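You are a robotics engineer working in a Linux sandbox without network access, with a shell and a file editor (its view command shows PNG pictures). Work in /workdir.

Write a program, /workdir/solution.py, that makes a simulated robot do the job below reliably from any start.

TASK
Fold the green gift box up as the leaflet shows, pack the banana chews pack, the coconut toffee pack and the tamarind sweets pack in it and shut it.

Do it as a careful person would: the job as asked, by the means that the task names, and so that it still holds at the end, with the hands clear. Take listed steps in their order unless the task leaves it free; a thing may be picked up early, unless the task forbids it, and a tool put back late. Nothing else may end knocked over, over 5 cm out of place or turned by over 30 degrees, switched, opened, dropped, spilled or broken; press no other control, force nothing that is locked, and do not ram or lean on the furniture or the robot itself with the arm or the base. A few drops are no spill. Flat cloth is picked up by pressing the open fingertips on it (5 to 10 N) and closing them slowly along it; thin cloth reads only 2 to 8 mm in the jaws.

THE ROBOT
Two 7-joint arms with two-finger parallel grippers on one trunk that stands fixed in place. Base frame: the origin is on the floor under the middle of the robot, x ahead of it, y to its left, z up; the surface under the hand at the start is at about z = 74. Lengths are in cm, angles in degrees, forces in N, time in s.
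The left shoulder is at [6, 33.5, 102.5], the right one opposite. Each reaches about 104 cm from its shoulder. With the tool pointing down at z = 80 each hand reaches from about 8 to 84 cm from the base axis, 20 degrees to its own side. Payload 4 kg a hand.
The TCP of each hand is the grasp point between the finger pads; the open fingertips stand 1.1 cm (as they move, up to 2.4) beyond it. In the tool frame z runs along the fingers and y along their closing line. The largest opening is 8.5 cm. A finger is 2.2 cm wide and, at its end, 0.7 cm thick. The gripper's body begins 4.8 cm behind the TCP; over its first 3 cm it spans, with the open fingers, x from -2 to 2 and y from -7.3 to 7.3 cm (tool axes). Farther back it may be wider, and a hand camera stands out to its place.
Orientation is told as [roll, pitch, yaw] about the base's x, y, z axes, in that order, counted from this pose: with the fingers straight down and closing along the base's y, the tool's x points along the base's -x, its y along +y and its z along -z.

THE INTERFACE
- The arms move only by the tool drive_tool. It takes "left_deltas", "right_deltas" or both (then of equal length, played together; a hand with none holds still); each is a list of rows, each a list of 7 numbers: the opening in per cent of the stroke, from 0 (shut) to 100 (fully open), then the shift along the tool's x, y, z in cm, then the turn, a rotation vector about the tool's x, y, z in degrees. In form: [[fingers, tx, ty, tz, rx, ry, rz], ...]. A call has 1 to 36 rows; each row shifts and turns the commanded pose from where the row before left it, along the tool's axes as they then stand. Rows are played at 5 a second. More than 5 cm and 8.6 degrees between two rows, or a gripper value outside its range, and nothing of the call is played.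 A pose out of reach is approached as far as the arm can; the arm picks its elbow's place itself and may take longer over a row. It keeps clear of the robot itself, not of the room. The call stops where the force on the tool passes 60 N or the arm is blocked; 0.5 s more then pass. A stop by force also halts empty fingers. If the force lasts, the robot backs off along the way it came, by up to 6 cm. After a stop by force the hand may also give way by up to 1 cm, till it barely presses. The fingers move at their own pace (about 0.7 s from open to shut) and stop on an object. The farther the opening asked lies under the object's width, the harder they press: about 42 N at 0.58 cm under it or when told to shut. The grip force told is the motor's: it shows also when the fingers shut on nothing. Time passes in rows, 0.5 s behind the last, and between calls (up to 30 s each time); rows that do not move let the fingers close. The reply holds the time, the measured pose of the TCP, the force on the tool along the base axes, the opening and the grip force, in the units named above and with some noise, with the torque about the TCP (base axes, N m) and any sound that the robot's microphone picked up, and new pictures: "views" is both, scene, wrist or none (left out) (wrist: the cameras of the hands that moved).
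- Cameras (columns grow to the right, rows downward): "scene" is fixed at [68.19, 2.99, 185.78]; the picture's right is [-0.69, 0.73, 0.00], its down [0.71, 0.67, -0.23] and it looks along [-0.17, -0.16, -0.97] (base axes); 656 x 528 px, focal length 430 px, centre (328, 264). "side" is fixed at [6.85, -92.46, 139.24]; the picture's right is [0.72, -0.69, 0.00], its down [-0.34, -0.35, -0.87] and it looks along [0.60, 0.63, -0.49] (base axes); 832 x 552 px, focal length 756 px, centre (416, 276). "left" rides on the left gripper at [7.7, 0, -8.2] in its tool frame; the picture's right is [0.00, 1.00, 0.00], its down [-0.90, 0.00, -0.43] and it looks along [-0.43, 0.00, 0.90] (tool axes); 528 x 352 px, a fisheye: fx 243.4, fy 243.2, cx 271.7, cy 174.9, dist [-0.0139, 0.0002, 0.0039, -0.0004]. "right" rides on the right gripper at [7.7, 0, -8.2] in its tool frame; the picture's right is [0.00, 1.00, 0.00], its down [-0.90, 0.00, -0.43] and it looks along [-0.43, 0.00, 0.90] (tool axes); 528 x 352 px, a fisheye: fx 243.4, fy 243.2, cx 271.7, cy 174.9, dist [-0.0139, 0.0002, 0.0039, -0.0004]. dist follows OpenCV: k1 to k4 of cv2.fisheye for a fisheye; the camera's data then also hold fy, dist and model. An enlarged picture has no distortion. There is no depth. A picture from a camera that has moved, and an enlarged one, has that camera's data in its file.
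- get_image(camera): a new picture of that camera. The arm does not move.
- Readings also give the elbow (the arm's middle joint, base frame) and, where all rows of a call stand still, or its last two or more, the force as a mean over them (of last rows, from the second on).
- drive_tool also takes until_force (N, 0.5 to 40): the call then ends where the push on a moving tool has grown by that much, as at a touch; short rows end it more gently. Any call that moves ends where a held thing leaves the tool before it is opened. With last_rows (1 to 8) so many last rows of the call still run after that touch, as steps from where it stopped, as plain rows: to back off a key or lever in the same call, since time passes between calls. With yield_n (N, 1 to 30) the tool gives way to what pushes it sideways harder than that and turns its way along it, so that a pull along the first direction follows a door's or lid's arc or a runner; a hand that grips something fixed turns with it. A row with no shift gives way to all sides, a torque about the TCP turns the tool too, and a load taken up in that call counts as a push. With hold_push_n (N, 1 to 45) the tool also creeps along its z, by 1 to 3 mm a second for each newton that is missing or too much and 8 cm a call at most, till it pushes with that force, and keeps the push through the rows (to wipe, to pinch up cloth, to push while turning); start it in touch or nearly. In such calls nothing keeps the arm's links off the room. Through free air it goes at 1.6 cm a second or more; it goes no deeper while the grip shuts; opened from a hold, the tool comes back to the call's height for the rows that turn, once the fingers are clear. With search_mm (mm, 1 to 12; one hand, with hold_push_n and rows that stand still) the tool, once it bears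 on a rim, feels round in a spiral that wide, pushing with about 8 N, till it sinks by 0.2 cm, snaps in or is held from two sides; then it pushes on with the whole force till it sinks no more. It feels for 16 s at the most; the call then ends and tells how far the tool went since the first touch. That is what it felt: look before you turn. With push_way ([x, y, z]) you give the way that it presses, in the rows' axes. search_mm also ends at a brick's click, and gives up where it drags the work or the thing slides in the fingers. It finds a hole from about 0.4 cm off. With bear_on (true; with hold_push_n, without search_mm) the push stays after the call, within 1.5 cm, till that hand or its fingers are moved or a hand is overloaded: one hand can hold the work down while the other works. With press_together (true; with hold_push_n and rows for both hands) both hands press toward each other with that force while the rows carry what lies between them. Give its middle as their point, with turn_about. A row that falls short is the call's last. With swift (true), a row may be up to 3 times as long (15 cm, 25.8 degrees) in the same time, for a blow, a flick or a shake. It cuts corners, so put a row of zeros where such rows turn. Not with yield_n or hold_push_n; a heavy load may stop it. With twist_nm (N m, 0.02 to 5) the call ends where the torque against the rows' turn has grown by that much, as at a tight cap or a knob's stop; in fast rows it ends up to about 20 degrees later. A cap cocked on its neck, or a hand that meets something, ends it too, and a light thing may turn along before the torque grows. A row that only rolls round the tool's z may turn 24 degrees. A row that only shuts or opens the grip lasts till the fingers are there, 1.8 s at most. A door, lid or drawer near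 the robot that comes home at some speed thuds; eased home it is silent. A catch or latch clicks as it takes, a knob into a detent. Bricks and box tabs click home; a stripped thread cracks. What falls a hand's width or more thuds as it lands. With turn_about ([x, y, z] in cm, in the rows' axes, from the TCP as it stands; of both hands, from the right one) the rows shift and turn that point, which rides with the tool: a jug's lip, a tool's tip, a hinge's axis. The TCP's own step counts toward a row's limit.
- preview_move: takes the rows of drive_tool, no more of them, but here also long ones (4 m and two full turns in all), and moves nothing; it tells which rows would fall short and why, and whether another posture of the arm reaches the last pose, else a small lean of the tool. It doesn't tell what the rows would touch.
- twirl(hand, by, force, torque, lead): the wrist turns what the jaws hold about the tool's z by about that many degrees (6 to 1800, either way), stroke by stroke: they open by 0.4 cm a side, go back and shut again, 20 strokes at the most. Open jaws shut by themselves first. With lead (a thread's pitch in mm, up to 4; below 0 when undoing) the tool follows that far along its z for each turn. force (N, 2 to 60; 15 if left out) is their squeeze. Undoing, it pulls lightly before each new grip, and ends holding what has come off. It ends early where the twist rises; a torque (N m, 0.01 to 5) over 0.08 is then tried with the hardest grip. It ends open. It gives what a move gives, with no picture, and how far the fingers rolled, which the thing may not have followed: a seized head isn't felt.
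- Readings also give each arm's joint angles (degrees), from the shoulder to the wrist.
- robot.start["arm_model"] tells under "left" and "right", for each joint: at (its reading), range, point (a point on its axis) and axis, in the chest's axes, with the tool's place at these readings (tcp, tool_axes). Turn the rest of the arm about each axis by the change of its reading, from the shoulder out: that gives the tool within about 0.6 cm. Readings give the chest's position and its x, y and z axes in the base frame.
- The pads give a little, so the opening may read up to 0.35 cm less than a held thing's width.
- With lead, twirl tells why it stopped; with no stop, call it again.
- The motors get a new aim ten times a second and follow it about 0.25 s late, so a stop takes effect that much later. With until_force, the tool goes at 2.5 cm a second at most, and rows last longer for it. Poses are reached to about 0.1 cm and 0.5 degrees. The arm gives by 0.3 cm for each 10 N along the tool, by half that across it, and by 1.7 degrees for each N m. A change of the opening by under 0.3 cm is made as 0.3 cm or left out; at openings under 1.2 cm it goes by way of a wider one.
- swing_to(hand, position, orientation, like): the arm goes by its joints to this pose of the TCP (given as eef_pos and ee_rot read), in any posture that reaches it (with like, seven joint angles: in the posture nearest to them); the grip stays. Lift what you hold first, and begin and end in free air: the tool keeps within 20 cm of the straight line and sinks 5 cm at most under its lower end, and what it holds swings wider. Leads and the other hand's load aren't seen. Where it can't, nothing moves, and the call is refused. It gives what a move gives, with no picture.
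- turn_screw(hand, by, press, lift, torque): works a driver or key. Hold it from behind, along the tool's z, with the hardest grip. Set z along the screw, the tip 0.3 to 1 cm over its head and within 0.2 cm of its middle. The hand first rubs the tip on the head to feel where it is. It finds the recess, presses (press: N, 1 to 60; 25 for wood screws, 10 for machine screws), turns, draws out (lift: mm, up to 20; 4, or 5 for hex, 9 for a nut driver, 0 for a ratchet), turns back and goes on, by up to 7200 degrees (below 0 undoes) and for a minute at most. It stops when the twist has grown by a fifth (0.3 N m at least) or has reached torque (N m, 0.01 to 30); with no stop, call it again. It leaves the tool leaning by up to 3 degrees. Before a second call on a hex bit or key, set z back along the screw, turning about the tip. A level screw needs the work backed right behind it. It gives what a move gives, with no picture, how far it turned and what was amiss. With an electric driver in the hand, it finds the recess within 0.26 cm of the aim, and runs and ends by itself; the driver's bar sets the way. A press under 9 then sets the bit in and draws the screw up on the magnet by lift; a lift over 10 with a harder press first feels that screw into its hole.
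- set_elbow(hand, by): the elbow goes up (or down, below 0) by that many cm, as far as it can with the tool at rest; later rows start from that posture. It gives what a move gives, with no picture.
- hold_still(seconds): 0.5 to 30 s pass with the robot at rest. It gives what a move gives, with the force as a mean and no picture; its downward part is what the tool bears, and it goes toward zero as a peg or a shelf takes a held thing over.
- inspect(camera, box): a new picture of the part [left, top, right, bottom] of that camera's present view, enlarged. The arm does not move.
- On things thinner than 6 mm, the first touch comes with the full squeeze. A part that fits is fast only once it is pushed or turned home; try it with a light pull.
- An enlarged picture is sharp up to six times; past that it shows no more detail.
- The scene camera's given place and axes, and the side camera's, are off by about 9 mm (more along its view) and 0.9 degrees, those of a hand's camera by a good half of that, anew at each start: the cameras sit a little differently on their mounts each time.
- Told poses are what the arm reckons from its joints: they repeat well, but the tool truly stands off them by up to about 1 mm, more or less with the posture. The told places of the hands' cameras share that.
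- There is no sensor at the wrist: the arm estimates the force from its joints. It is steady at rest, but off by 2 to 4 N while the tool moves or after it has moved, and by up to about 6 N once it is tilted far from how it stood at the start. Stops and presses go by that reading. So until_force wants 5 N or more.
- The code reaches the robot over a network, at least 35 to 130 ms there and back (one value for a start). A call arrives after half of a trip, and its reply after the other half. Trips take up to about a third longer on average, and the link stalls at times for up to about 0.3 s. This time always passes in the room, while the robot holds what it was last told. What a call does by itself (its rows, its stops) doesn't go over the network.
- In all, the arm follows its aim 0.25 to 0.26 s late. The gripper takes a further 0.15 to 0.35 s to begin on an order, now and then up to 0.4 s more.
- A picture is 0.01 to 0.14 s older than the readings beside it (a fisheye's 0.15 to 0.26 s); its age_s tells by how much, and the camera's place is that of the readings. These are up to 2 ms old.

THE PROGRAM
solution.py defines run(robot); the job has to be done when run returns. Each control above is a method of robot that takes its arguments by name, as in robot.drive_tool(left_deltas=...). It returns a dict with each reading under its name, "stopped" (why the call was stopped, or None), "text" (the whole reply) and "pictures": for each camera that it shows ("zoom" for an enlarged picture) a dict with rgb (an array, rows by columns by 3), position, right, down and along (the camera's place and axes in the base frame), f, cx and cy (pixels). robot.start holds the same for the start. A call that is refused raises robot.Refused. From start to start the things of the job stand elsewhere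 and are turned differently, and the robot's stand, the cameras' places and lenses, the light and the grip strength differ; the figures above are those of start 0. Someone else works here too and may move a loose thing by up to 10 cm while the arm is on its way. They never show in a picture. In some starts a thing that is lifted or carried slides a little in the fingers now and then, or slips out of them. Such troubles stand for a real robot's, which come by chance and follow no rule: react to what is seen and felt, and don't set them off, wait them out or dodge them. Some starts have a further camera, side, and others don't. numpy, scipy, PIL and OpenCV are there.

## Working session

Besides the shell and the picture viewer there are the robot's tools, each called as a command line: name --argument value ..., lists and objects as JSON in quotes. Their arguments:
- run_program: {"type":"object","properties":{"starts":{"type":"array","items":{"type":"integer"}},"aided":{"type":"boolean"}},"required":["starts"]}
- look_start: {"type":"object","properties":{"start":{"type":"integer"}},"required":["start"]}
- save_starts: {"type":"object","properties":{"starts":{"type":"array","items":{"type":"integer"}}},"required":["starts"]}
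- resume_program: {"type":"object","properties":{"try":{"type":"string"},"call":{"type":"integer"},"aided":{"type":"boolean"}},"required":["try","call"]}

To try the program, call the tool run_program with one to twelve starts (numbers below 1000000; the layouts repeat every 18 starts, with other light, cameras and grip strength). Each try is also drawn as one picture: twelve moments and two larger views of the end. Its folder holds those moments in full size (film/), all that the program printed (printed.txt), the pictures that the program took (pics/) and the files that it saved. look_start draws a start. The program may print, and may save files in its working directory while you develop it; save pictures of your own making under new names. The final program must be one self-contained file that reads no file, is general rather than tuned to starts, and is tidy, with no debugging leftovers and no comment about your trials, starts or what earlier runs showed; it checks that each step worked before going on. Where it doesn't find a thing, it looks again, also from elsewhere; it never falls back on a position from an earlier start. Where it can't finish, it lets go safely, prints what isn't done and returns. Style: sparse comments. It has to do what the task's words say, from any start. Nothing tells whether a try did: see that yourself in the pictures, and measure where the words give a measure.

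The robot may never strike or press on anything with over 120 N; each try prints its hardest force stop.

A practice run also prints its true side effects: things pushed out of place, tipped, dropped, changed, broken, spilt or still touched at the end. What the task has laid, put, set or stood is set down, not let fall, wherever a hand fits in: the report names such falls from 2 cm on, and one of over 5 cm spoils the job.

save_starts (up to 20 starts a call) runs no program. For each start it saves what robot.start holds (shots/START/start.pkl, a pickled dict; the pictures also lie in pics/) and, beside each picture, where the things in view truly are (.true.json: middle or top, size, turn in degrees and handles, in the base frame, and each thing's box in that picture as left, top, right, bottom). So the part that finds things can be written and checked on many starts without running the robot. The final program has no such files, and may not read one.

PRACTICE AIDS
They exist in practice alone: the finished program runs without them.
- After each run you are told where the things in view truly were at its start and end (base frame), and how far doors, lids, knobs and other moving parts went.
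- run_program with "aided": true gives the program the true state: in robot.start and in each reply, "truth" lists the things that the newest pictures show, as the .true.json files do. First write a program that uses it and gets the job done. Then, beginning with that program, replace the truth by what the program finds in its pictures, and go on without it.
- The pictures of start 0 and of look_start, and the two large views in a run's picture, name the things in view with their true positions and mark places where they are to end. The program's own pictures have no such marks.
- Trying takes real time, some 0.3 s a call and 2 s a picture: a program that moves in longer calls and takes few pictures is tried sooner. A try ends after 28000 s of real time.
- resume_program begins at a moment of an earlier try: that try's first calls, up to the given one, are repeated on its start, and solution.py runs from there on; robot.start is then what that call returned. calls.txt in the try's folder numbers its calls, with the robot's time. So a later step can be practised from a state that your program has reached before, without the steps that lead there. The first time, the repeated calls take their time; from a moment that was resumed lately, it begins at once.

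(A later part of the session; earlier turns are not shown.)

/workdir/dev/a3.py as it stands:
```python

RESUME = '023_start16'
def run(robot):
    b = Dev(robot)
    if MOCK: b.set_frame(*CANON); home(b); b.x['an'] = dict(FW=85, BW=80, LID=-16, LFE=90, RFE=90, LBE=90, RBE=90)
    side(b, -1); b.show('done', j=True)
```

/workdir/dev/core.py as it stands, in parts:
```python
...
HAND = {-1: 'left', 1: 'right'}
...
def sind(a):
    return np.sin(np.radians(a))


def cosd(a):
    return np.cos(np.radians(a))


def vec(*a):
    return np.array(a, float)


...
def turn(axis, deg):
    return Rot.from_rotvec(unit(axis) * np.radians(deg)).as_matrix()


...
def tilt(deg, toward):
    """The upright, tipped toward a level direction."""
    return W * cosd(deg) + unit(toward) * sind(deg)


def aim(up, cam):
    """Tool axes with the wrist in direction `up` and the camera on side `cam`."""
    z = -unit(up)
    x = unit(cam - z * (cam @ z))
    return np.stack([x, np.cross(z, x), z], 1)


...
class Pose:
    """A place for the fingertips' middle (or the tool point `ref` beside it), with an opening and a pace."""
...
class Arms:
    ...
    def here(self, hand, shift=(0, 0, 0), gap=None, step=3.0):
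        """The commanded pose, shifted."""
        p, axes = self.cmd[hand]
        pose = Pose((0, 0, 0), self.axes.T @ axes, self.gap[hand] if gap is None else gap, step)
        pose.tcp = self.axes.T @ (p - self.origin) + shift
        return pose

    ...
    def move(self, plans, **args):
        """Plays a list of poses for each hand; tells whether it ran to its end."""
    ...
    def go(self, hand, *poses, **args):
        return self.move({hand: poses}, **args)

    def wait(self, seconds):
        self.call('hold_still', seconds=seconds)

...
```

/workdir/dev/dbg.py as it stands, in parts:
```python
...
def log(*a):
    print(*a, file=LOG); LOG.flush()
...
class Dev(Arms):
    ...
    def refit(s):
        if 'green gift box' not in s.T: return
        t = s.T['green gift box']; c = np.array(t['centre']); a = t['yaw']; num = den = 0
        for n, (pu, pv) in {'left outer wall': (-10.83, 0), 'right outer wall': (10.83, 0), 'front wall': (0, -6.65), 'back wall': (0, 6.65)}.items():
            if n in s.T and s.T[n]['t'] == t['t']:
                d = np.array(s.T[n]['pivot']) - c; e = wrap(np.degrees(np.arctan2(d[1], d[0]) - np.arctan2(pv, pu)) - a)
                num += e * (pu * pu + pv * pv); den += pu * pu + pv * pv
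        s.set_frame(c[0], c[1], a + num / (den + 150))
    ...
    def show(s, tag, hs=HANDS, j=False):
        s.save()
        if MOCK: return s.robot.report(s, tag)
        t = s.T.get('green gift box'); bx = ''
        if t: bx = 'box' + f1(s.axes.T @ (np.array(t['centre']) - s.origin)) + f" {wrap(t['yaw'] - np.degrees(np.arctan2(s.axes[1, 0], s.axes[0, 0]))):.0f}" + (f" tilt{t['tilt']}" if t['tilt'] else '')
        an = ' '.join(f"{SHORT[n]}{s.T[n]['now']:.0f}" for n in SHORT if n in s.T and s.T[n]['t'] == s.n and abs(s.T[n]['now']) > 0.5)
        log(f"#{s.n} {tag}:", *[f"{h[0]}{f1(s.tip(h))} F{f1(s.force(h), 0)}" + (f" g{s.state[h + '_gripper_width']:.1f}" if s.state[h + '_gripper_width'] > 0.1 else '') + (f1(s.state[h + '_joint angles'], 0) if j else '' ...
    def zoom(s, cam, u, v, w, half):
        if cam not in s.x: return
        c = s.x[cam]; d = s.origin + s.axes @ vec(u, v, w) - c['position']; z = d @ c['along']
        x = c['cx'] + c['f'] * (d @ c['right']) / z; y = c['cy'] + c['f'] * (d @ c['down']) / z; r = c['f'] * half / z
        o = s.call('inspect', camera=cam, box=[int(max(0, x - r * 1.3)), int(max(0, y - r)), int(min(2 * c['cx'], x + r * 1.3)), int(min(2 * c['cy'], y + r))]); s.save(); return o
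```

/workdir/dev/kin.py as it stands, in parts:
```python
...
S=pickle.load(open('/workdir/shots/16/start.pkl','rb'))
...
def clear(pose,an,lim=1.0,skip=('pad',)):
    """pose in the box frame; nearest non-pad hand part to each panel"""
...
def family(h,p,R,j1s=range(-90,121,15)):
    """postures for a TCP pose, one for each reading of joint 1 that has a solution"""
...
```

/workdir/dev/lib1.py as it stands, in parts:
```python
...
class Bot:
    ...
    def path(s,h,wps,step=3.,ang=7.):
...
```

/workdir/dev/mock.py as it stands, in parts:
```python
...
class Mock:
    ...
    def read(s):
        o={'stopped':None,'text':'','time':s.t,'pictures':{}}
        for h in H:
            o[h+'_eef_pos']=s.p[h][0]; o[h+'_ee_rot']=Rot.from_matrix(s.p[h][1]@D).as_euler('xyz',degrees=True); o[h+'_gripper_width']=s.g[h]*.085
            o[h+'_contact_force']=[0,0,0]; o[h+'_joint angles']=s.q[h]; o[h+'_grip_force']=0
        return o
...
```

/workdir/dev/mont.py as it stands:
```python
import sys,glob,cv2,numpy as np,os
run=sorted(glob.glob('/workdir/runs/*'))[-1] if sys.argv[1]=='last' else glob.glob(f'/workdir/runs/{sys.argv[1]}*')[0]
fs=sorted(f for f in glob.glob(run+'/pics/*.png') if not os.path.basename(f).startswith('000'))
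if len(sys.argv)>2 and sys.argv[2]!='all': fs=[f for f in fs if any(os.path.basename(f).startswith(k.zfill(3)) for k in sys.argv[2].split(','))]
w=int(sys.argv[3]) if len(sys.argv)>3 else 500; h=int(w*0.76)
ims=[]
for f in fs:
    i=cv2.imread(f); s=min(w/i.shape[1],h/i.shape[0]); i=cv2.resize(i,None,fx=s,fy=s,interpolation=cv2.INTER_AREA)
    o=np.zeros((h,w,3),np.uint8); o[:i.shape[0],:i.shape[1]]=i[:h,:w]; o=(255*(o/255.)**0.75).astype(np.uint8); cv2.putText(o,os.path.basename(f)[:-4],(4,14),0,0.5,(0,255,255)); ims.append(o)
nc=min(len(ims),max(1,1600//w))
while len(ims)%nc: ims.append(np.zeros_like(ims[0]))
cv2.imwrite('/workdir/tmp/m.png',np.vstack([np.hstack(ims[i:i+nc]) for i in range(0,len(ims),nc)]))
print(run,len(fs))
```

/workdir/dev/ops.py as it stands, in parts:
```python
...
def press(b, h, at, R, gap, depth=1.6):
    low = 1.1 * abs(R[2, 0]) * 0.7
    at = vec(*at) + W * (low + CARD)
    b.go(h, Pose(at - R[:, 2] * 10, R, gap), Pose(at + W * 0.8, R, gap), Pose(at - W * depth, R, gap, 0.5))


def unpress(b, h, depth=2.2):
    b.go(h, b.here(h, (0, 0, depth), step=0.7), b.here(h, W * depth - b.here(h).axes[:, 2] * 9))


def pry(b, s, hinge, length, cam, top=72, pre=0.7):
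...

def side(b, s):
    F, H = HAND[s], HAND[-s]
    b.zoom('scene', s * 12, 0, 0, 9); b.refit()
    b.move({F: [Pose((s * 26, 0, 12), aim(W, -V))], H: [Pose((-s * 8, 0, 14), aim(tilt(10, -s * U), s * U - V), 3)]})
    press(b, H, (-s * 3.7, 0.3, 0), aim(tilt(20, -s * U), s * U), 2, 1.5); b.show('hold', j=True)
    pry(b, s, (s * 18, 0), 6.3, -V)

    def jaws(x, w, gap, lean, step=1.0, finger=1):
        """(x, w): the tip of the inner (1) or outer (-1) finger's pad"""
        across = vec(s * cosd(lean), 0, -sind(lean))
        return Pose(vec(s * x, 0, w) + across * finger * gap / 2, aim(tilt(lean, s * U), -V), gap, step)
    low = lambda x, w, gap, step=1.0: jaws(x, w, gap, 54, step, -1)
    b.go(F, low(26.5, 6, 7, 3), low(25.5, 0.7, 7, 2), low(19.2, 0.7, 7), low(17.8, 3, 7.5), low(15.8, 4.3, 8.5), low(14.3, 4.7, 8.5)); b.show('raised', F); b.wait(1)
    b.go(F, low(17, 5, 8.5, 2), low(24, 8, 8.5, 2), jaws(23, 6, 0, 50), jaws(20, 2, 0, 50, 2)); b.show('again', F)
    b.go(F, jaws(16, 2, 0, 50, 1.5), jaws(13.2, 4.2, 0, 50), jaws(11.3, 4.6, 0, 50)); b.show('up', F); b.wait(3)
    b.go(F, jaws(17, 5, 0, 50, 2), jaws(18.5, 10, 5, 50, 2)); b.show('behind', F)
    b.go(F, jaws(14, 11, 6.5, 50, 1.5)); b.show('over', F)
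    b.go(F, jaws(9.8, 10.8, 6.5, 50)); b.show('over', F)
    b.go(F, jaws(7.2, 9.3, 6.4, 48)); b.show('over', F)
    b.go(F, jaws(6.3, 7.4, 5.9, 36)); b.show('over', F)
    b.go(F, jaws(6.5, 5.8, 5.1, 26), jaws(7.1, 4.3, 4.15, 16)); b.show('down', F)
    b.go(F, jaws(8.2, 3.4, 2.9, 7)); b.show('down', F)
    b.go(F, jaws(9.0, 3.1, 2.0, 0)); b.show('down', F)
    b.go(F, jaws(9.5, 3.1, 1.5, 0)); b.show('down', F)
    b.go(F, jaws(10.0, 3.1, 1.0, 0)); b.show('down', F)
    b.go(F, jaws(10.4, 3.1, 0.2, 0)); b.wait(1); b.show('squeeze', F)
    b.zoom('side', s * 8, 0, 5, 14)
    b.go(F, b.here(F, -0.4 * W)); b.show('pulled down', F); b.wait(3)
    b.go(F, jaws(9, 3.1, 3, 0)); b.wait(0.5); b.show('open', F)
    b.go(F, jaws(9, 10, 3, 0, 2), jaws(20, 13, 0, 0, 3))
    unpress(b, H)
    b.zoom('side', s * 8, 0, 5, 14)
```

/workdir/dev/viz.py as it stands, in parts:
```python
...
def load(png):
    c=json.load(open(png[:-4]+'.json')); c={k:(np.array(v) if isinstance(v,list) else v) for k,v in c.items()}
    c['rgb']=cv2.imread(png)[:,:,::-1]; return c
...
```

```bash
cd /workdir; python3 - <<'E'
s=open('dev/ops.py').read()
s=s.replace('''def side(b, s):''','''def draw_up(b, s):
    """open fingers press on both ears' top edges and close, which draws the front and back wall upright"""
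    h = HAND[s]; R = aim(W, -s * U)
    P = lambda w, gap, step=0.25: Pose((s * 10.5, 0, w), R, gap, step)
    b.go(h, P(13, 8.5, 3), P(7.8, 8.5, 2), P(6.6, 8.5, 0.5)); b.show('on ears', h)
    b.go(h, P(6.2, 7), P(5.8, 5.5), P(5.6, 4.4), P(5.6, 4.4)); b.show('drawn', h)


def side(b, s):''')
a=s.index("    b.go(F, jaws(17, 5, 0, 50, 2), jaws(18.5, 10")
s=s[:a]+'''    b.go(F, jaws(17, 5, 0, 50, 2), jaws(18.5, 10, 5, 50, 2))
    unpress(b, H); b.go(H, Pose((-s * 8, 0, 13), aim(W, s * U), 5))
    draw_up(b, -s); b.wait(2); b.go(H, b.here(H, W * 2.5, step=0.7)); b.show('released', H)
    draw_up(b, -s)
'''+s[s.index("    b.go(F, jaws(14, 11, 6.5, 50, 1.5))"):]
s=s.replace("""    b.go(F, jaws(14, 11, 6.5, 50, 1.5)); b.show('over', F)
    b.go(F, jaws(9.8, 10.8, 6.5, 50)); b.show('over', F)
    b.go(F, jaws(7.2, 9.3, 6.4, 48)); b.show('over', F)
""","""    b.go(F, jaws(14, 11, 6.5, 50, 1.5), jaws(9.8, 10.8, 6.5, 50), jaws(7.2, 9.3, 6.4, 48)); b.show('over', F)
""").replace("""    b.go(F, jaws(9, 10, 3, 0, 2), jaws(20, 13, 0, 0, 3))
    unpress(b, H)""","""    b.go(F, jaws(9, 10, 3, 0, 2), jaws(20, 13, 0, 0, 3)); b.show('off', F)
    b.go(H, b.here(H, W * 2.5, step=0.7), b.here(H, W * 8))""")
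open('dev/ops.py','w').write(s)
E
dev/mk ops.py a3.py; python3 dev/mock.py 2>&1 | grep 'hands\|table \|j[0-9]' | cut -c1-60 | head -4
```

```text
  21s raised: table 1.1 llink left j7=160 | r base~follower:
```

resume_program --try "runs/023_start16" --call 101 --aided true

```text
start 16: the program ran to its end; ended at 332 s after 39 calls; force stops 0; side effects: none; picture: runs/027_start16/film.png
truly, at the start (base frame, cm): green gift box middle [52.9, -4.0, 74.1], turned -69.0 degrees; banana chews pack middle [44.2, 39.0, 75.1], turned -81.0 degrees; green gift box inside top [53.2, -3.9, 74.3], turned -69.0 degrees; coconut toffee pack middle [56.3, 27.6, 75.1], turned 3.0 degrees; tamarind sweets pack middle [40.9, -32.8, 75.1], turned -10.0 degrees; green gift box left inner wall middle [45.3, 15.8, 74.1], turned to 0.0 degrees (shut 90.0, open 0.0); green gift box left wall top middle [46.6, 12.5, 74.1], turned to 0.0 degrees (shut 90.0, open 0.0); green gift box front wall middle [43.6, -7.5, 74.1], turned to 0.0 degrees (shut 90.0, open 0.0); green gift box right front ear middle [48.6, -20.1, 74.1], turned to -0.0 degrees (shut 90.0, open 0.0); green gift box left outer wall middle [47.8, 9.2, 74.1], turned to 0.0 degrees (shut 90.0, open 0.0); green gift box left front ear middle [38.9, 5.1, 74.1], turned to -0.0 degrees (shut 90.0, open 0.0); green gift box right outer wall middle [57.9, -17.2, 74.1], turned to 0.0 degrees (shut 90.0, open 0.0); green gift box left back ear middle [57.2, 12.1, 74.1], turned to 0.0 degrees (shut 90.0, open 0.0); green gift box right wall top middle [59.2, -20.5, 74.1], turned to 0.0 degrees (shut 90.0, open 0.0); green gift box right inner wall middle [60.4, -23.8, 74.1], turned to 0.0 degrees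 (shut 90.0, open 0.0); green gift box back wall middle [62.1, -0.5, 74.1], turned to -0.0 degrees (shut 90.0, open 0.0)
truly, at the end (base frame, cm): green gift box middle [50.3, 5.5, 74.1], turned -89.0 degrees; banana chews pack middle [42.1, 46.1, 75.1], turned 180.0 degrees; green gift box inside top [50.7, 5.5, 74.3], turned -89.0 degrees; coconut toffee pack middle [56.1, 46.1, 75.1], turned 0.0 degrees; tamarind sweets pack middle [41.9, -38.1, 75.1], turned 0.0 degrees; green gift box left wall top middle [50.1, 20.4, 79.6], turned to 32.5 degrees (shut 90.0, open 0.0); green gift box left inner wall middle [50.1, 17.5, 81.1], turned to 74.7 degrees (shut 90.0, open 0.0); green gift box right lid wing middle [60.4, -6.5, 86.7], turned to 0.1 degrees (shut 90.0, open 0.0); green gift box right front ear middle [46.6, -5.4, 77.4], turned to 83.1 degrees (shut 90.0, open 0.0); green gift box left lid wing middle [59.9, 17.8, 86.8], turned to 3.9 degrees (shut 90.0, open 0.0); green gift box right back ear middle [54.5, -5.0, 77.6], turned to 88.5 degrees (shut 90.0, open 0.0); green gift box left outer wall middle [50.1, 18.4, 76.7], turned to 51.7 degrees (shut 90.0, open 0.0); green gift box left front ear middle [46.3, 16.0, 77.4], turned to 88.7 degrees (shut 90.0, open 0.0); green gift box left back ear middle [54.2, 16.3, 77.6], turned to 86.5 degrees (shut 90.0, open 0.0); green gift box lid middle [60.2, 5.7, 86.6], turned to -16.8 degrees (shut 90.0, open 0.0); green gift box right outer wall middle [50.5, -8.6, 74.2], turned to 0.3 degrees (shut 90.0, open 0.0)
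truly, parts that move: green gift box left inner wall turns from 90 (shut) to 0 (open) degrees: 0 at the start, 0 to 135.3 on the way, 74.7 at the end; green gift box left wall top turns from 90 (shut) to 0 (open) degrees: 0 at the start, -0.1 to 59.3 on the way, 32.5 at the end; green gift box front wall turns from 90 (shut) to 0 (open) degrees: 0 at the start, 0 to 92 on the way, 91.7 at the end; green gift box right front ear turns from 90 (shut) to 0 (open) degrees: -0 at the start, -0 to 87.6 on the way, 83.1 at the end; green gift box left outer wall turns from 90 (shut) to 0 (open) degrees: 0 at the start, -0.1 to 90.5 on the way, 51.7 at the end; green gift box left front ear turns from 90 (shut) to 0 (open) degrees: -0 at the start, -0 to 90.8 on the way, 88.7 at the end; green gift box right outer wall turns from 90 (shut) to 0 (open) degrees: 0 at the start, 0 to 0.3 on the way, 0.3 at the end; green gift box left back ear turns from 90 (shut) to 0 (open) degrees: 0 at the start, 0 to 90 on the way, 86.5 at the end
```

```bash
cd /workdir; dev/lg | sed 's/box\[[-0-9. ]*\] //; s/LID-16 //; s/ RFE88//; s/ RBE89//; s/ LW4//' | tail -n +6; python3 dev/mont.py last all 400
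```

```text
#109 raised: l[-11.7 -0.1 8.2] F[-0 0 -2] g8.5 0 FW81 BW72 LFE89 LBE86 LO54 LT1 LI31
#111 again: l[-19.9 -0.1 2.0] F[3 -1 1] 0 FW81 BW72 LFE89 LBE86 LO25 LT1 LI30
#112 up: l[-11.3 -0.0 4.7] F[0 -1 -1] 0 FW81 BW72 LFE89 LBE89 LO89 LT1 LI31
   #115>> stopped in row 5 (right hand): the held thing left the tool; the commanded pose is now the measured one
#118 on ears: r[10.5 0.0 6.8] F[-0 0 4] g8.5 0 LFE89 LBE86 LO47 LT1 LI31
#119 drawn: r[10.4 -0.1 6.0] F[-1 -1 8] g4.4 0 FW92 LFE89 LBE86 LO47 LT1 LI31
#121 released: r[10.5 -0.0 8.2] F[-0 0 -0] g4.4 0 LFE89 LBE86 LO47 LT1 LI31 RFE86
#122 on ears: r[10.6 -0.1 6.6] F[-1 -1 0] g8.5 0 LFE89 LBE86 LO47 LT1 LI31 RFE86
#123 drawn: r[10.5 -0.1 6.0] F[-1 -3 7] g4.4 1 FW92 LFE89 LBE86 LO46 LT1 LI31 RFE86
#124 over: l[-9.5 0.0 6.9] F[1 -1 1] g6.5 1 LFE90 LBE90 LO90 LT9 LI52 RFE86
#125 over: l[-8.7 -0.0 5.8] F[3 0 2] g6.0 1 LFE90 LBE90 LO89 LT12 LI77 RFE86
#126 down: l[-9.1 -0.0 3.8] F[3 -2 -1] g4.2 1 FW92 LFE90 LBE90 LO90 LT10 LI118 RFE87
#127 down: l[-9.7 -0.0 3.3] F[2 -0 3] g3.0 1 FW92 LFE90 LBE90 LO90 LT10 LI135 RFE86
#128 down: l[-10.1 -0.0 3.2] F[2 -1 2] g2.2 1 FW92 LFE90 LBE90 LO90 LT26 LI131 RFE86
#129 down: l[-10.3 0.0 3.2] F[1 -0 2] g1.7 1 FW91 LFE91 LBE90 LO90 LT37 LI128 RFE86
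#130 down: l[-10.5 0.0 3.1] F[3 -1 0] g1.3 1 FW91 LFE90 LBE90 LO90 LT47 LI125 RFE86
#132 squeeze: l[-10.7 0.0 3.1] F[-1 0 0] g0.9 1 FW91 LFE90 LBE90 LO90 LT58 LI121 RFE86
#134 pulled down: l[-10.7 0.1 3.1] F[-2 -3 9] g0.9 1 FW91 LFE90 LBE90 LO90 LT58 LI121 RFE86
#137 open: l[-10.5 -0.0 3.1] F[3 -2 -0] g3.0 1 FW91 LFE90 LBE89 LO89 LT47 LI113 RFE87 RBE88
#138 off: l[-19.9 0.0 13.0] F[2 -1 0] 1 FW92 BW84 LT36 LI83 RFE85 RBE88
#140 done: l[-19.9 0.0 13.0] F[1 -1 0][-29 46 -67 99 46 67 129] r[10.5 -0.1 13.6] F[0 1 -1] g4.3[13 40 -33 84 23 63 39] 1 LID-17 LFE89 LBE86 LO52 LT32 LI75 RFE83 RBE88
/workdir/runs/027_start16 4
```

```bash
cd /workdir; python3 - <<'E'
s=open('dev/ops.py').read()
a=s.index("def draw_up(")
s=s[:a]+'''def draw_up(b, s):
    """open fingers press on both ears' top edges and close, which draws the front and back wall upright"""
    h = HAND[s]; R = aim(W, -s * U)
    P = lambda w, gap, step=0.25: Pose((s * 10.5, 0, w), R, gap, step)
    b.go(h, Pose((s * 9, 0, 13), R, 8.5), P(7.8, 8.5, 2), P(6.6, 8.5, 0.5), P(6.2, 7), P(5.8, 5.5), P(5.6, 4.4), P(5.6, 4.4)); b.show('drawn', h)


def side(b, s, first=True):
    F, H = HAND[s], HAND[-s]
    b.zoom('scene', s * 8, 0, 0, 13); b.refit()
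    b.move({F: [Pose((s * 26, 0, 12), aim(W, -V))], H: [Pose((-s * 8, 0, 14), aim(tilt(10, -s * U), s * U - V), 3)]})
    if first:
        draw_up(b, -s); b.wait(2); b.go(H, b.here(H, W * 2, step=0.7), b.here(H, W * 7)); b.show('released', H)
    press(b, H, (-s * 3.7, 0.3, 0), aim(tilt(20, -s * U), s * U), 2, 1.5); b.show('hold', H)
    pry(b, s, (s * 18, 0), 6.3, -V)

    def jaws(x, w, gap, lean, step=1.0, finger=1):
        """(x, w): the tip of the inner (1) or outer (-1) finger's pad"""
        across = vec(s * cosd(lean), 0, -sind(lean))
        return Pose(vec(s * x, 0, w) + across * finger * gap / 2, aim(tilt(lean, s * U), -V), gap, step)
    low = lambda x, w, gap, step=1.0: jaws(x, w, gap, 54, step, -1)
    flat = lambda x, w, step=1.0, lean=42: Pose((s * x, 0, w), aim(tilt(lean, s * U), -s * U), 0, step)
    b.go(F, low(26.5, 6, 7, 3), low(25.5, 0.7, 7, 2), low(19.2, 0.7, 7), low(17.8, 3, 7.5), low(15.8, 4.3, 8.5), low(14, 4.8, 8.5)); b.show('raised', F); b.wait(1)
    b.go(F, low(17, 5, 8.5, 2), low(24, 8, 8.5, 2), flat(24, 7, 2), flat(21, 3.3, 2, 52)); b.show('again', F)
    b.go(F, flat(18, 3.5, 1, 52), flat(16, 5.2, 1, 50), flat(13.8, 6.6, 1, 46)); b.show('up', F)
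    b.go(F, flat(11.3, 7.3)); b.show('up', F)
    b.go(F, flat(10.6, 7.25, 0.3)); b.show('poke', F)
    b.go(F, flat(10.1, 7.05, 0.3)); b.show('poke', F)
    b.go(F, flat(9.9, 6.6, 0.3)); b.show('poke', F); b.wait(3)
    b.go(F, flat(11.5, 7.8, 0.6), flat(18.5, 8, 2), jaws(18.5, 10, 5, 50, 2)); b.show('behind', F)
    if first:
        unpress(b, H); draw_up(b, -s)
    b.go(F, jaws(14, 11, 6.5, 50, 1.5), jaws(9.8, 10.8, 6.5, 50), jaws(7.2, 9.3, 6.4, 48)); b.show('over', F)
    b.go(F, jaws(6.3, 7.4, 5.9, 36)); b.show('over', F)
    b.go(F, jaws(6.5, 5.8, 5.1, 26), jaws(7.1, 4.3, 4.15, 16)); b.show('down', F)
    b.go(F, jaws(8.2, 3.4, 2.9, 7)); b.show('down', F)
    b.go(F, jaws(9.0, 3.1, 2.0, 0)); b.show('down', F)
    b.go(F, jaws(9.5, 3.1, 1.5, 0)); b.show('down', F)
    b.go(F, jaws(10.0, 3.1, 1.0, 0)); b.show('down', F)
    b.go(F, jaws(10.4, 3.1, 0.2, 0)); b.wait(1); b.show('squeeze', F)
    b.zoom('side', s * 8, 0, 5, 14); b.wait(2)
    b.go(F, jaws(9, 3.1, 3, 0)); b.wait(0.5); b.show('open', F)
    b.go(F, jaws(9, 10, 3, 0, 2), jaws(20, 13, 0, 0, 3)); b.show('off', F)
    b.go(H, b.here(H, W * 2.5, step=0.7), b.here(H, W * 10))
    b.zoom('scene', s * 8, 0, 5, 13)
'''
open('dev/ops.py','w').write(s)
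E
dev/mk ops.py a3.py; python3 dev/mock.py 2>&1 | grep 'hands\|table \|j[0-9]\|Error' | cut -c1-60 | head -6
```

```text
  28s raised: table 1.1 llink left j7=160 | r base~follower:
  48s behind: left j7=158 | r base~follower:-0.1 RFE~palm:0.
```

resume_program --try "runs/023_start16" --call 101 --aided true

```text
start 16: the program ran to its end; ended at 341 s after 39 calls; force stops 0; side effects: none; picture: runs/028_start16/film.png
truly, at the start (base frame, cm): green gift box middle [52.9, -4.0, 74.1], turned -69.0 degrees; banana chews pack middle [44.2, 39.0, 75.1], turned -81.0 degrees; green gift box inside top [53.2, -3.9, 74.3], turned -69.0 degrees; coconut toffee pack middle [56.3, 27.6, 75.1], turned 3.0 degrees; tamarind sweets pack middle [40.9, -32.8, 75.1], turned -10.0 degrees; green gift box left inner wall middle [45.3, 15.8, 74.1], turned to 0.0 degrees (shut 90.0, open 0.0); green gift box left wall top middle [46.6, 12.5, 74.1], turned to 0.0 degrees (shut 90.0, open 0.0); green gift box front wall middle [43.6, -7.5, 74.1], turned to 0.0 degrees (shut 90.0, open 0.0); green gift box right front ear middle [48.6, -20.1, 74.1], turned to -0.0 degrees (shut 90.0, open 0.0); green gift box left outer wall middle [47.8, 9.2, 74.1], turned to 0.0 degrees (shut 90.0, open 0.0); green gift box left front ear middle [38.9, 5.1, 74.1], turned to -0.0 degrees (shut 90.0, open 0.0); green gift box right outer wall middle [57.9, -17.2, 74.1], turned to 0.0 degrees (shut 90.0, open 0.0); green gift box left back ear middle [57.2, 12.1, 74.1], turned to 0.0 degrees (shut 90.0, open 0.0); green gift box right wall top middle [59.2, -20.5, 74.1], turned to 0.0 degrees (shut 90.0, open 0.0); green gift box right inner wall middle [60.4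, -23.8, 74.1], turned to 0.0 degrees (shut 90.0, open 0.0); green gift box back wall middle [62.1, -0.5, 74.1], turned to -0.0 degrees (shut 90.0, open 0.0)
truly, at the end (base frame, cm): green gift box middle [50.2, 5.5, 74.1], turned -89.0 degrees; banana chews pack middle [42.1, 46.1, 75.1], turned 180.0 degrees; green gift box inside top [50.6, 5.5, 74.3], turned -89.0 degrees; coconut toffee pack middle [56.1, 46.1, 75.1], turned 0.0 degrees; tamarind sweets pack middle [41.9, -38.1, 75.1], turned 0.0 degrees; green gift box left wall top middle [50.0, 20.4, 79.6], turned to 31.5 degrees (shut 90.0, open 0.0); green gift box left inner wall middle [50.0, 17.5, 81.2], turned to 74.0 degrees (shut 90.0, open 0.0); green gift box right lid wing middle [60.3, -6.5, 86.7], turned to 0.1 degrees (shut 90.0, open 0.0); green gift box left lid wing middle [59.8, 17.8, 86.8], turned to 3.9 degrees (shut 90.0, open 0.0); green gift box left outer wall middle [50.0, 18.4, 76.7], turned to 51.9 degrees (shut 90.0, open 0.0); green gift box right front ear middle [46.5, -5.5, 77.4], turned to 81.1 degrees (shut 90.0, open 0.0); green gift box right back ear middle [54.4, -5.0, 77.6], turned to 88.0 degrees (shut 90.0, open 0.0); green gift box left front ear middle [46.2, 16.0, 77.4], turned to 88.7 degrees (shut 90.0, open 0.0); green gift box left back ear middle [54.0, 16.2, 77.6], turned to 86.5 degrees (shut 90.0, open 0.0); green gift box lid middle [60.1, 5.7, 86.6], turned to -16.7 degrees (shut 90.0, open 0.0); green gift box right outer wall middle [50.4, -8.6, 74.2], turned to 0.6 degrees (shut 90.0, open 0.0)
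truly, parts that move: green gift box left inner wall turns from 90 (shut) to 0 (open) degrees: 0 at the start, 0 to 135.5 on the way, 74 at the end; green gift box left wall top turns from 90 (shut) to 0 (open) degrees: 0 at the start, 0 to 58.1 on the way, 31.5 at the end; green gift box front wall turns from 90 (shut) to 0 (open) degrees: 0 at the start, 0 to 92 on the way, 91.7 at the end; green gift box right front ear turns from 90 (shut) to 0 (open) degrees: -0 at the start, -0 to 88.2 on the way, 81.1 at the end; green gift box left outer wall turns from 90 (shut) to 0 (open) degrees: 0 at the start, -0.1 to 92.3 on the way, 51.9 at the end; green gift box left front ear turns from 90 (shut) to 0 (open) degrees: -0 at the start, -0 to 142.2 on the way, 88.7 at the end; green gift box right outer wall turns from 90 (shut) to 0 (open) degrees: 0 at the start, 0 to 0.6 on the way, 0.6 at the end; green gift box left back ear turns from 90 (shut) to 0 (open) degrees: 0 at the start, 0 to 107.6 on the way, 86.5 at the end
```

```bash
cd /workdir; dev/lg | sed 's/LID-1[67] //; s/ RFE8[5-9]//; s/ RBE8[5-9]//; s/ LW4//; s/ LFE[89][890]//; s/ LBE[89][690]//'; python3 dev/mont.py last all 400
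```

```text
resumed 101 251.8 251.9
#104 drawn: r[10.4 -0.1 5.9] F[-1 -1 5] g4.3 box[-0.0 0.2 0.1] 0 FW92 BW87
#106 released: r[10.5 0.0 12.7] F[-1 1 -1] g4.2 box[-0.0 0.2 0.1] 0 FW87 BW84
#107 hold: r[3.7 0.3 0.5] F[6 -7 26] g2.0 box[-0.0 0.2 0.1] 0 FW87 BW84
#108 in e=-0.12: l[-24.8 0.0 -0.1] F[-12 1 4] box[-0.0 0.2 0.1] 0 FW87 BW84
#109    72: l[-20.6 0.0 5.6] F[-3 -1 7] box[-0.0 0.2 0.1] 0 FW87 BW83 LT8 LI64
#111    off: l[-23.4 -0.1 9.4] F[2 -2 0] box[-0.0 0.2 0.1] 0 FW87 BW83 LI32
#112 raised: l[-11.5 -0.1 8.3] F[1 -2 1] g8.5 box[-0.0 0.2 0.1] 0 FW87 BW83 LO57 LT1 LI32
#114 again: l[-20.9 -0.0 3.4] F[1 -0 -0] box[-0.0 0.3 0.1] 0 FW87 BW83 LO26 LT1 LI32
#115 up: l[-13.7 -0.1 6.7] F[1 1 -0] box[-0.0 0.3 0.1] 0 FW87 BW83 LO72 LT1 LI32
#116 up: l[-11.2 -0.1 7.4] F[0 -1 -0] box[-0.0 0.3 0.1] 0 FW87 BW83 LO90 LT2 LI33
#117 poke: l[-10.8 -0.0 7.4] F[-3 -1 2] box[-0.0 0.3 0.1] 0 FW87 BW83 LO90 LT7 LI40
#118 poke: l[-10.6 -0.0 7.3] F[-8 -2 8] box[-0.0 0.3 0.1] 0 FW86 BW83 LFE121 LBE101 LO92 LT12 LI40
#119 poke: l[-10.4 -0.0 7.3] F[-10 -5 18] box[-0.0 0.3 0.1] 0 FW86 BW83 LFE139 LBE107 LO92 LT14 LI40
#121 behind: l[-20.1 -0.1 8.1] F[2 -1 1] g5.0 box[-0.0 0.3 0.1] 0 FW86 BW83 LO51 LT1 LI33
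   #122>> stopped in row 5 (right hand): the held thing left the tool; the commanded pose is now the measured one
#124 drawn: r[10.3 -0.2 6.0] F[-1 -3 6] g4.4 box[-0.1 0.6 0.1] 1 FW92 LO51 LT1 LI33
#125 over: l[-9.3 0.0 7.0] F[1 1 1] g6.6 box[-0.1 0.7 0.1] 1 LO90 LT8 LI52
#126 over: l[-8.7 0.0 5.7] F[3 0 3] g5.9 box[-0.1 0.7 0.1] 1 LO90 LT13 LI75
#127 down: l[-9.0 -0.0 3.8] F[4 -2 1] g4.2 box[-0.1 0.7 0.1] 1 FW92 LO90 LT11 LI118
#128 down: l[-9.5 0.1 3.4] F[2 1 2] g2.9 box[-0.0 0.7 0.1] 1 FW92 LO90 LT10 LI136
#129 down: l[-10.1 0.1 3.3] F[2 -2 4] g2.2 box[-0.2 0.7 0.1] 1 FW92 LO90 LT25 LI132 RFE84
#130 down: l[-10.3 0.1 3.3] F[2 -1 3] g1.7 box[-0.2 0.7 0.1] 1 FW91 LFE91 LO90 LT36 LI129 RFE84
#131 down: l[-10.5 0.0 3.2] F[2 1 4] g1.3 box[-0.2 0.7 0.1] 1 FW91 LO90 LT47 LI126 RFE84
#133 squeeze: l[-10.7 0.0 3.1] F[0 -1 4] g0.9 box[-0.2 0.7 0.1] 1 FW91 LO90 LT58 LI122 RFE84
#137 open: l[-10.5 0.0 3.1] F[4 -0 1] g3.0 box[-0.2 0.7 0.1] 1 FW91 LO89 LT46 LI113 RFE84
#138 off: l[-20.0 -0.0 13.0] F[2 -0 -1] box[-0.3 0.7 0.1] 1 FW92 BW84 LO82 LT36 RFE83 RO1
#140 done: l[-20.0 0.0 13.0] F[1 -0 -0][-28 45 -65 99 44 66 130] r[10.5 -0.1 15.6] F[-1 -0 -1] g4.4[13 39 -34 82 22 66 40] box[-0.3 0.7 0.1] 1 LO52 LT32 LI74 RFE81 RO1
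/workdir/runs/028_start16 4
```

```bash
cd /workdir; cat > /tmp/f.py <<'E'
import sys; sys.path.insert(0,'/workdir/dev')
from kin import *
exec(open('/workdir/dev/core.py').read())
B=turn(W,-90)
for cx in (49,54):
  for h,s in (('left',-1),('right',1)):
    for cam in (-V,V):
        R=aim(tilt(40,-V),cam); p=Pose((s*10.5,3.5,2.0),R,1.1)
        print(cx,h,'cam',cam[1],[[int(x) for x in q] for q,e in family(h,vec(cx,5,74)+B@p.tcp,B@R,range(-75,100,25))])
R=aim(tilt(40,-V),-V); p=Pose((-10.5,3.5,2.0),R,1.1)
print(clear((p.tcp,R,1.1/8.5*100),dict(FW=90,BW=90,LID=-16,LFE=90,LBE=90,LO=90,LT=90,LI=90),1.5))
E
python3 /tmp/f.py; python3 -c "
import pickle;S=pickle.load(open('/workdir/shots/16/start.pkl','rb'));print(S['arm_model']['left']['range'])"
```

```text
49 left cam -1.0 [[0, 58, -50, 132, 125, 68, 37], [0, 58, -50, 132, -54, -68, -142], [25, 44, -13, 133, 135, 43, 13], [24, 44, -13, 133, -44, -43, -166], [49, 44, 20, 134, 160, 30, -19], [74, 60, 59, 135, 34, -35, 96], [74, 60, 59, 135, -145, 35, -83]]
49 left cam 1.0 [[0, 58, -50, 132, -54, -68, 37], [0, 58, -50, 132, 125, 68, -142], [24, 44, -13, 133, 135, 43, -166], [25, 44, -13, 133, -44, -43, 13], [49, 44, 20, 134, 160, 30, 160], [49, 44, 20, 134, -18, -30, -20], [74, 60, 59, 135, 34, -35, -83]]
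49 right cam -1.0 [[25, 51, -32, 120, 112, 53, 33], [25, 51, -32, 120, -66, -53, -146], [49, 45, 3, 121, 118, 30, 16], [50, 45, 3, 121, -61, -30, -163], [75, 51, 39, 122, -8, -12, 134]]
49 right cam 1.0 [[25, 51, -32, 120, 112, 53, -146], [49, 45, 3, 121, 118, 30, -163], [75, 51, 39, 122, -8, -12, -45]]
54 left cam -1.0 [[0, 55, -43, 124, 125, 57, 42], [0, 55, -43, 124, -54, -57, -137], [25, 44, -6, 125, 137, 34, 15], [24, 44, -6, 125, -42, -34, -164], [49, 47, 27, 126, 173, 24, -29], [74, 70, 71, 127, 51, -43, 74], [74, 70, 71, 127, -128, 43, -104]]
54 left cam 1.0 [[0, 55, -43, 124, -54, -57, 42], [0, 55, -43, 124, 125, 57, -137], [25, 44, -6, 125, -41, -34, 15], [24, 44, -7, 125, 137, 34, -163], [49, 47, 27, 126, 173, 24, 150], [49, 47, 27, 126, -6, -24, -29], [74, 70, 71, 127, 51, -43, -105]]
54 right cam -1.0 [[0, 84, -79, 113, 125, 94, 65], [0, 84, -79, 113, -54, -94, -114], [25, 50, -25, 113, 112, 45, 38], [25, 50, -25, 113, -67, -45, -141], [49, 46, 10, 114, 119, 21, 19], [50, 46, 10, 114, -60, -21, -161], [74, 57, 49, 115, 43, -13, 82], [75, 57, 49, 115, -137, 13, -97]]
54 right cam 1.0 [[0, 84, -79, 113, -54, -94, 65], [0, 84, -79, 112, 125, 94, -114], [25, 50, -25, 113, 112, 45, -141], [49, 46, 10, 114, 119, 21, -160], [49, 46, 10, 114, -60, -21, 18], [74, 57, 49, 115, 43, -13, -97]]
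 FW~cam:0.3 LFE~palm:0.4 LBE~link:0.7 LO~palm:0.3 LT~cam:0.1 LI~link:0.3
[[-175.0, 175.0], [-126.0, 126.0], [-175.0, 175.0], [2.0, 145.0], [-175.0, 175.0], [-117.0, 117.0], [-175.0, 175.0]]
```

```bash
cd /workdir; cat > dev/a4.py <<'E'

RESUME = '028_start16'
def run(robot):
    b = Dev(robot); s = -1; F, H = HAND[s], HAND[-s]
    def jaws(x, w, gap, lean, step=1.0, finger=1):
        across = vec(s * cosd(lean), 0, -sind(lean))
        return Pose(vec(s * x, 0, w) + across * finger * gap / 2, aim(tilt(lean, s * U), -V), gap, step)
    def poke():
        b.go(F, jaws(9, 3.1, 3, 0)); b.wait(0.5)
        b.go(F, jaws(8.5, 9, 4, 0, 2), jaws(17, 10, 0, 30, 2), jaws(17.5, 6.5, 0, 50, 2)); b.show('off', F)
        b.go(F, jaws(15.3, 6.2, 0, 50), jaws(13.2, 7.0, 0, 45), jaws(10.8, 7.35, 0, 30)); b.show('up', F)
        b.go(F, jaws(10.3, 6.8, 0, 15, 0.3)); b.show('press', F)
        b.go(F, jaws(10.1, 6.2, 0, 5, 0.3)); b.show('press', F)
        b.go(F, jaws(10.0, 5.6, 0, 0, 0.3)); b.show('press', F); b.wait(4)
        b.zoom('side', s * 8, 0, 5, 14); b.show('held', F)
        b.go(F, jaws(10.2, 8, 0, 0, 0.6), jaws(17, 10, 3, 30, 2), jaws(18.5, 8.5, 5, 50, 2)); b.show('off', F)
    def roll():
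        b.go(F, jaws(12, 9, 6.5, 50, 1.5), jaws(7.2, 8.5, 6.4, 46)); b.show('over', F)
        b.go(F, jaws(6.3, 7.4, 5.9, 36), jaws(6.5, 5.8, 5.1, 26), jaws(7.1, 4.3, 4.15, 16)); b.show('down', F)
        b.go(F, jaws(8.2, 3.4, 2.9, 7)); b.show('down', F)
        b.go(F, jaws(9.0, 3.1, 2.0, 0)); b.show('down', F)
        b.go(F, jaws(9.5, 3.1, 1.5, 0)); b.show('down', F)
        b.go(F, jaws(10.0, 3.1, 1.0, 0)); b.show('down', F)
        b.go(F, jaws(10.4, 3.1, 0.2, 0)); b.wait(1); b.show('squeeze', F)
    b.zoom('side', s * 8, 0, 5, 14)
    poke(); roll(); poke()
    log(b.state['text'][-300:])
E
dev/mk ops.py a4.py; sed -n 28,36p runs/028_start16/calls.txt
```

```text
28 52.9 s drive_tool
29 53.0 s inspect
30 53.1 s inspect
31 56.1 s drive_tool
32 59.9 s drive_tool
33 65.5 s drive_tool
34 69.9 s drive_tool
35 71.5 s hold_still
36 72.8 s drive_tool
```

```bash
cd /workdir; sed -n 131,135p runs/028_start16/calls.txt
```

```text
131 327.2 s drive_tool
132 329.3 s drive_tool
133 330.9 s hold_still
134 331.0 s inspect
135 333.6 s hold_still
```

resume_program --try "runs/028_start16" --call 133 --aided true

```text
start 16: the program ran to its end; ended at 385 s after 29 calls; force stops 0; side effects: gift box right front ear is still touched; picture: runs/029_start16/film.png
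truly, at the start (base frame, cm): green gift box middle [52.9, -4.0, 74.1], turned -69.0 degrees; banana chews pack middle [44.2, 39.0, 75.1], turned -81.0 degrees; green gift box inside top [53.2, -3.9, 74.3], turned -69.0 degrees; coconut toffee pack middle [56.3, 27.6, 75.1], turned 3.0 degrees; tamarind sweets pack middle [40.9, -32.8, 75.1], turned -10.0 degrees; green gift box left inner wall middle [45.3, 15.8, 74.1], turned to 0.0 degrees (shut 90.0, open 0.0); green gift box left wall top middle [46.6, 12.5, 74.1], turned to 0.0 degrees (shut 90.0, open 0.0); green gift box front wall middle [43.6, -7.5, 74.1], turned to 0.0 degrees (shut 90.0, open 0.0); green gift box right front ear middle [48.6, -20.1, 74.1], turned to -0.0 degrees (shut 90.0, open 0.0); green gift box left outer wall middle [47.8, 9.2, 74.1], turned to 0.0 degrees (shut 90.0, open 0.0); green gift box left front ear middle [38.9, 5.1, 74.1], turned to -0.0 degrees (shut 90.0, open 0.0); green gift box right outer wall middle [57.9, -17.2, 74.1], turned to 0.0 degrees (shut 90.0, open 0.0); green gift box left back ear middle [57.2, 12.1, 74.1], turned to 0.0 degrees (shut 90.0, open 0.0); green gift box right wall top middle [59.2, -20.5, 74.1], turned to 0.0 degrees (shut 90.0, open 0.0); green gift box right inner wall middle [60.4, -23.8, 74.1], turned to 0.0 degrees (shut 90.0, open 0.0); green gift box back wall middle [62.1, -0.5, 74.1], turned to -0.0 degrees (shut 90.0, open 0.0)
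truly, at the end (base frame, cm): green gift box middle [50.3, 5.2, 74.1], turned -90.0 degrees; banana chews pack middle [42.1, 46.1, 75.1], turned 180.0 degrees; green gift box inside top [50.7, 5.2, 74.3], turned -90.0 degrees; coconut toffee pack middle [56.1, 46.1, 75.1], turned 0.0 degrees; tamarind sweets pack middle [41.9, -38.1, 75.1], turned 0.0 degrees; green gift box right front ear middle [46.8, -5.5, 77.2], turned to 85.2 degrees (shut 90.0, open 0.0); green gift box right back ear middle [54.4, -5.4, 77.6], turned to 88.0 degrees (shut 90.0, open 0.0); green gift box right outer wall middle [50.3, -8.9, 74.2], turned to 0.6 degrees (shut 90.0, open 0.0); green gift box right wall top middle [50.3, -12.5, 74.2], turned to 0.4 degrees (shut 90.0, open 0.0); green gift box left wall top middle [50.3, 16.2, 80.9], turned to 43.1 degrees (shut 90.0, open 0.0); green gift box left outer wall middle [50.3, 16.2, 77.4], turned to 86.6 degrees (shut 90.0, open 0.0); green gift box right lid wing middle [60.4, -6.9, 86.7], turned to 0.1 degrees (shut 90.0, open 0.0); green gift box left front ear middle [46.8, 15.7, 77.2], turned to 89.5 degrees (shut 90.0, open 0.0); green gift box front wall middle [43.8, 5.2, 77.4], turned to 91.8 degrees (shut 90.0, open 0.0); green gift box left back ear middle [54.4, 15.7, 77.6], turned to 89.0 degrees (shut 90.0, open 0.0); green gift box right inner wall middle [50.3, -16.0, 74.3], turned to -0.0 degrees (shut 90.0, open 0.0)
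truly, parts that move: green gift box left inner wall turns from 90 (shut) to 0 (open) degrees: 0 at the start, 0 to 135.5 on the way, 61.3 at the end; green gift box left wall top turns from 90 (shut) to 0 (open) degrees: 0 at the start, 0 to 67 on the way, 43.1 at the end; green gift box front wall turns from 90 (shut) to 0 (open) degrees: 0 at the start, 0 to 92 on the way, 91.8 at the end; green gift box right front ear turns from 90 (shut) to 0 (open) degrees: -0 at the start, -0 to 88.2 on the way, 85.2 at the end; green gift box left outer wall turns from 90 (shut) to 0 (open) degrees: 0 at the start, -0.1 to 92.3 on the way, 86.6 at the end; green gift box left front ear turns from 90 (shut) to 0 (open) degrees: -0 at the start, -0 to 142.2 on the way, 89.5 at the end; green gift box right outer wall turns from 90 (shut) to 0 (open) degrees: 0 at the start, 0 to 0.6 on the way, 0.6 at the end; green gift box left back ear turns from 90 (shut) to 0 (open) degrees: 0 at the start, 0 to 107.6 on the way, 89 at the end
```

```bash
cd /workdir; dev/lg | sed 's/LID-1[67] //; s/ RFE8[1-9]//; s/ RBE8[5-9]//; s/ LW4//; s/ LFE[89][890]//; s/ LBE[89][690]//'; python3 dev/mont.py last all 400
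```

```text
resumed 134 330.9 330.9
#138 off: l[-17.5 0.1 6.5] F[2 -1 -1] box[-0.3 0.7 0.1] 1 LBE88 LO81 LT34 LI87
#139 up: l[-10.8 0.1 7.4] F[2 -1 0] box[-0.3 0.7 0.1] 1 LO89 LT34 LI80
#140 press: l[-10.5 0.1 7.1] F[-3 -3 5] box[-0.1 0.7 0.1] 1 LO90 LT39 LI74
#141 press: l[-10.4 0.1 7.0] F[-5 -4 16] box[-0.1 0.7 0.1] 1 LFE96 LBE93 LO91 LT56 LI66
#142 press: l[-10.4 0.2 6.9] F[-7 -7 26] box[-0.1 0.7 0.1] 1 LBE93 LO91 LT62 LI66
#144 held: l[-10.4 0.2 6.9] F[-7 -7 27] box[-0.0 0.7 0.1] 1 LFE92 LO90 LT65 LI66
#145 off: l[-20.1 -0.0 6.6] F[2 -0 1] g5.0 box[-0.0 0.7 0.1] 1 FW92 LO52 LT36 LI70
#146 over: l[-9.5 0.0 6.2] F[0 -0 0] g6.6 box[-0.0 0.7 0.2] 1 LBE87 LO76 LT36 LI70
#147 down: l[-9.0 0.0 3.8] F[1 -1 1] g4.2 box[-0.0 0.8 0.1] 0 FW92 LO89 LT41 LI90
#148 down: l[-9.6 0.0 3.3] F[3 -2 -1] g2.9 box[-0.0 0.8 0.1] 0 FW91 LO88 LT46 LI103
#149 down: l[-10.0 0.0 3.2] F[2 -1 1] g2.0 box[-0.0 0.8 0.1] 0 FW91 LO90 LT47 LI115
#150 down: l[-10.2 -0.0 3.1] F[3 -2 -1] g1.5 box[-0.0 0.8 0.2] 0 FW91 LO90 LT48 LI122
#151 down: l[-10.4 0.0 3.2] F[3 -2 0] g2.0 box[-0.0 0.8 0.1] 0 FW91 LO90 LT54 LI114
#153 squeeze: l[-10.5 0.1 3.1] F[2 -1 -0] g0.9 box[-0.0 0.8 0.2] 0 FW91 LO90 LT58 LI122
#156 off: l[-17.5 0.0 6.5] F[3 -1 0] box[-0.1 0.8 0.1] 0 FW92 LBE87 LO77 LT37 LI78 RO1
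#157 up: l[-10.8 0.0 7.4] F[1 -1 0] box[-0.1 0.8 0.1] 0 LO87 LT37 LI78 RO1
#158 press: l[-10.6 0.1 7.1] F[-7 -3 8] box[-0.0 0.8 0.1] 0 LO90 LT47 LI69 RO1
#159 press: l[-10.4 0.1 7.0] F[-7 -3 17] box[-0.0 0.8 0.1] 0 LFE94 LBE92 LO90 LT63 LI61 RO1
#160 press: l[-10.4 0.1 6.9] F[-8 -7 26] box[-0.0 0.8 0.1] 0 LFE94 LBE92 LO90 LT65 LI61 RO1
#162 held: l[-10.4 0.1 6.9] F[-8 -6 26] box[-0.0 0.8 0.1] 0 LBE91 LO90 LT67 LI61 RO1
#163 off: l[-20.1 0.0 6.6] F[1 0 0] g5.0 box[-0.0 0.8 0.1] 0 FW92 LO87 LT43 RO1
4.4
right_grip_force: 0.3
right_joint angles: [14.4, 46.2, -30.7, 88.5, 27.2, 53.1, 36.0]
right_elbow: [35.4, -26.1, 131.8]
left joints allow a turn about the tool's z of: [40.0, -360.0]
chest position: [0.0, -0.0, 102.48]
chest axes: [[1.0, 0.0001, 0.0001], [-0.0001, 1.0, 0.0], [-0.0001, 0.0, 1.0]]
/workdir/runs/029_start16 3
```

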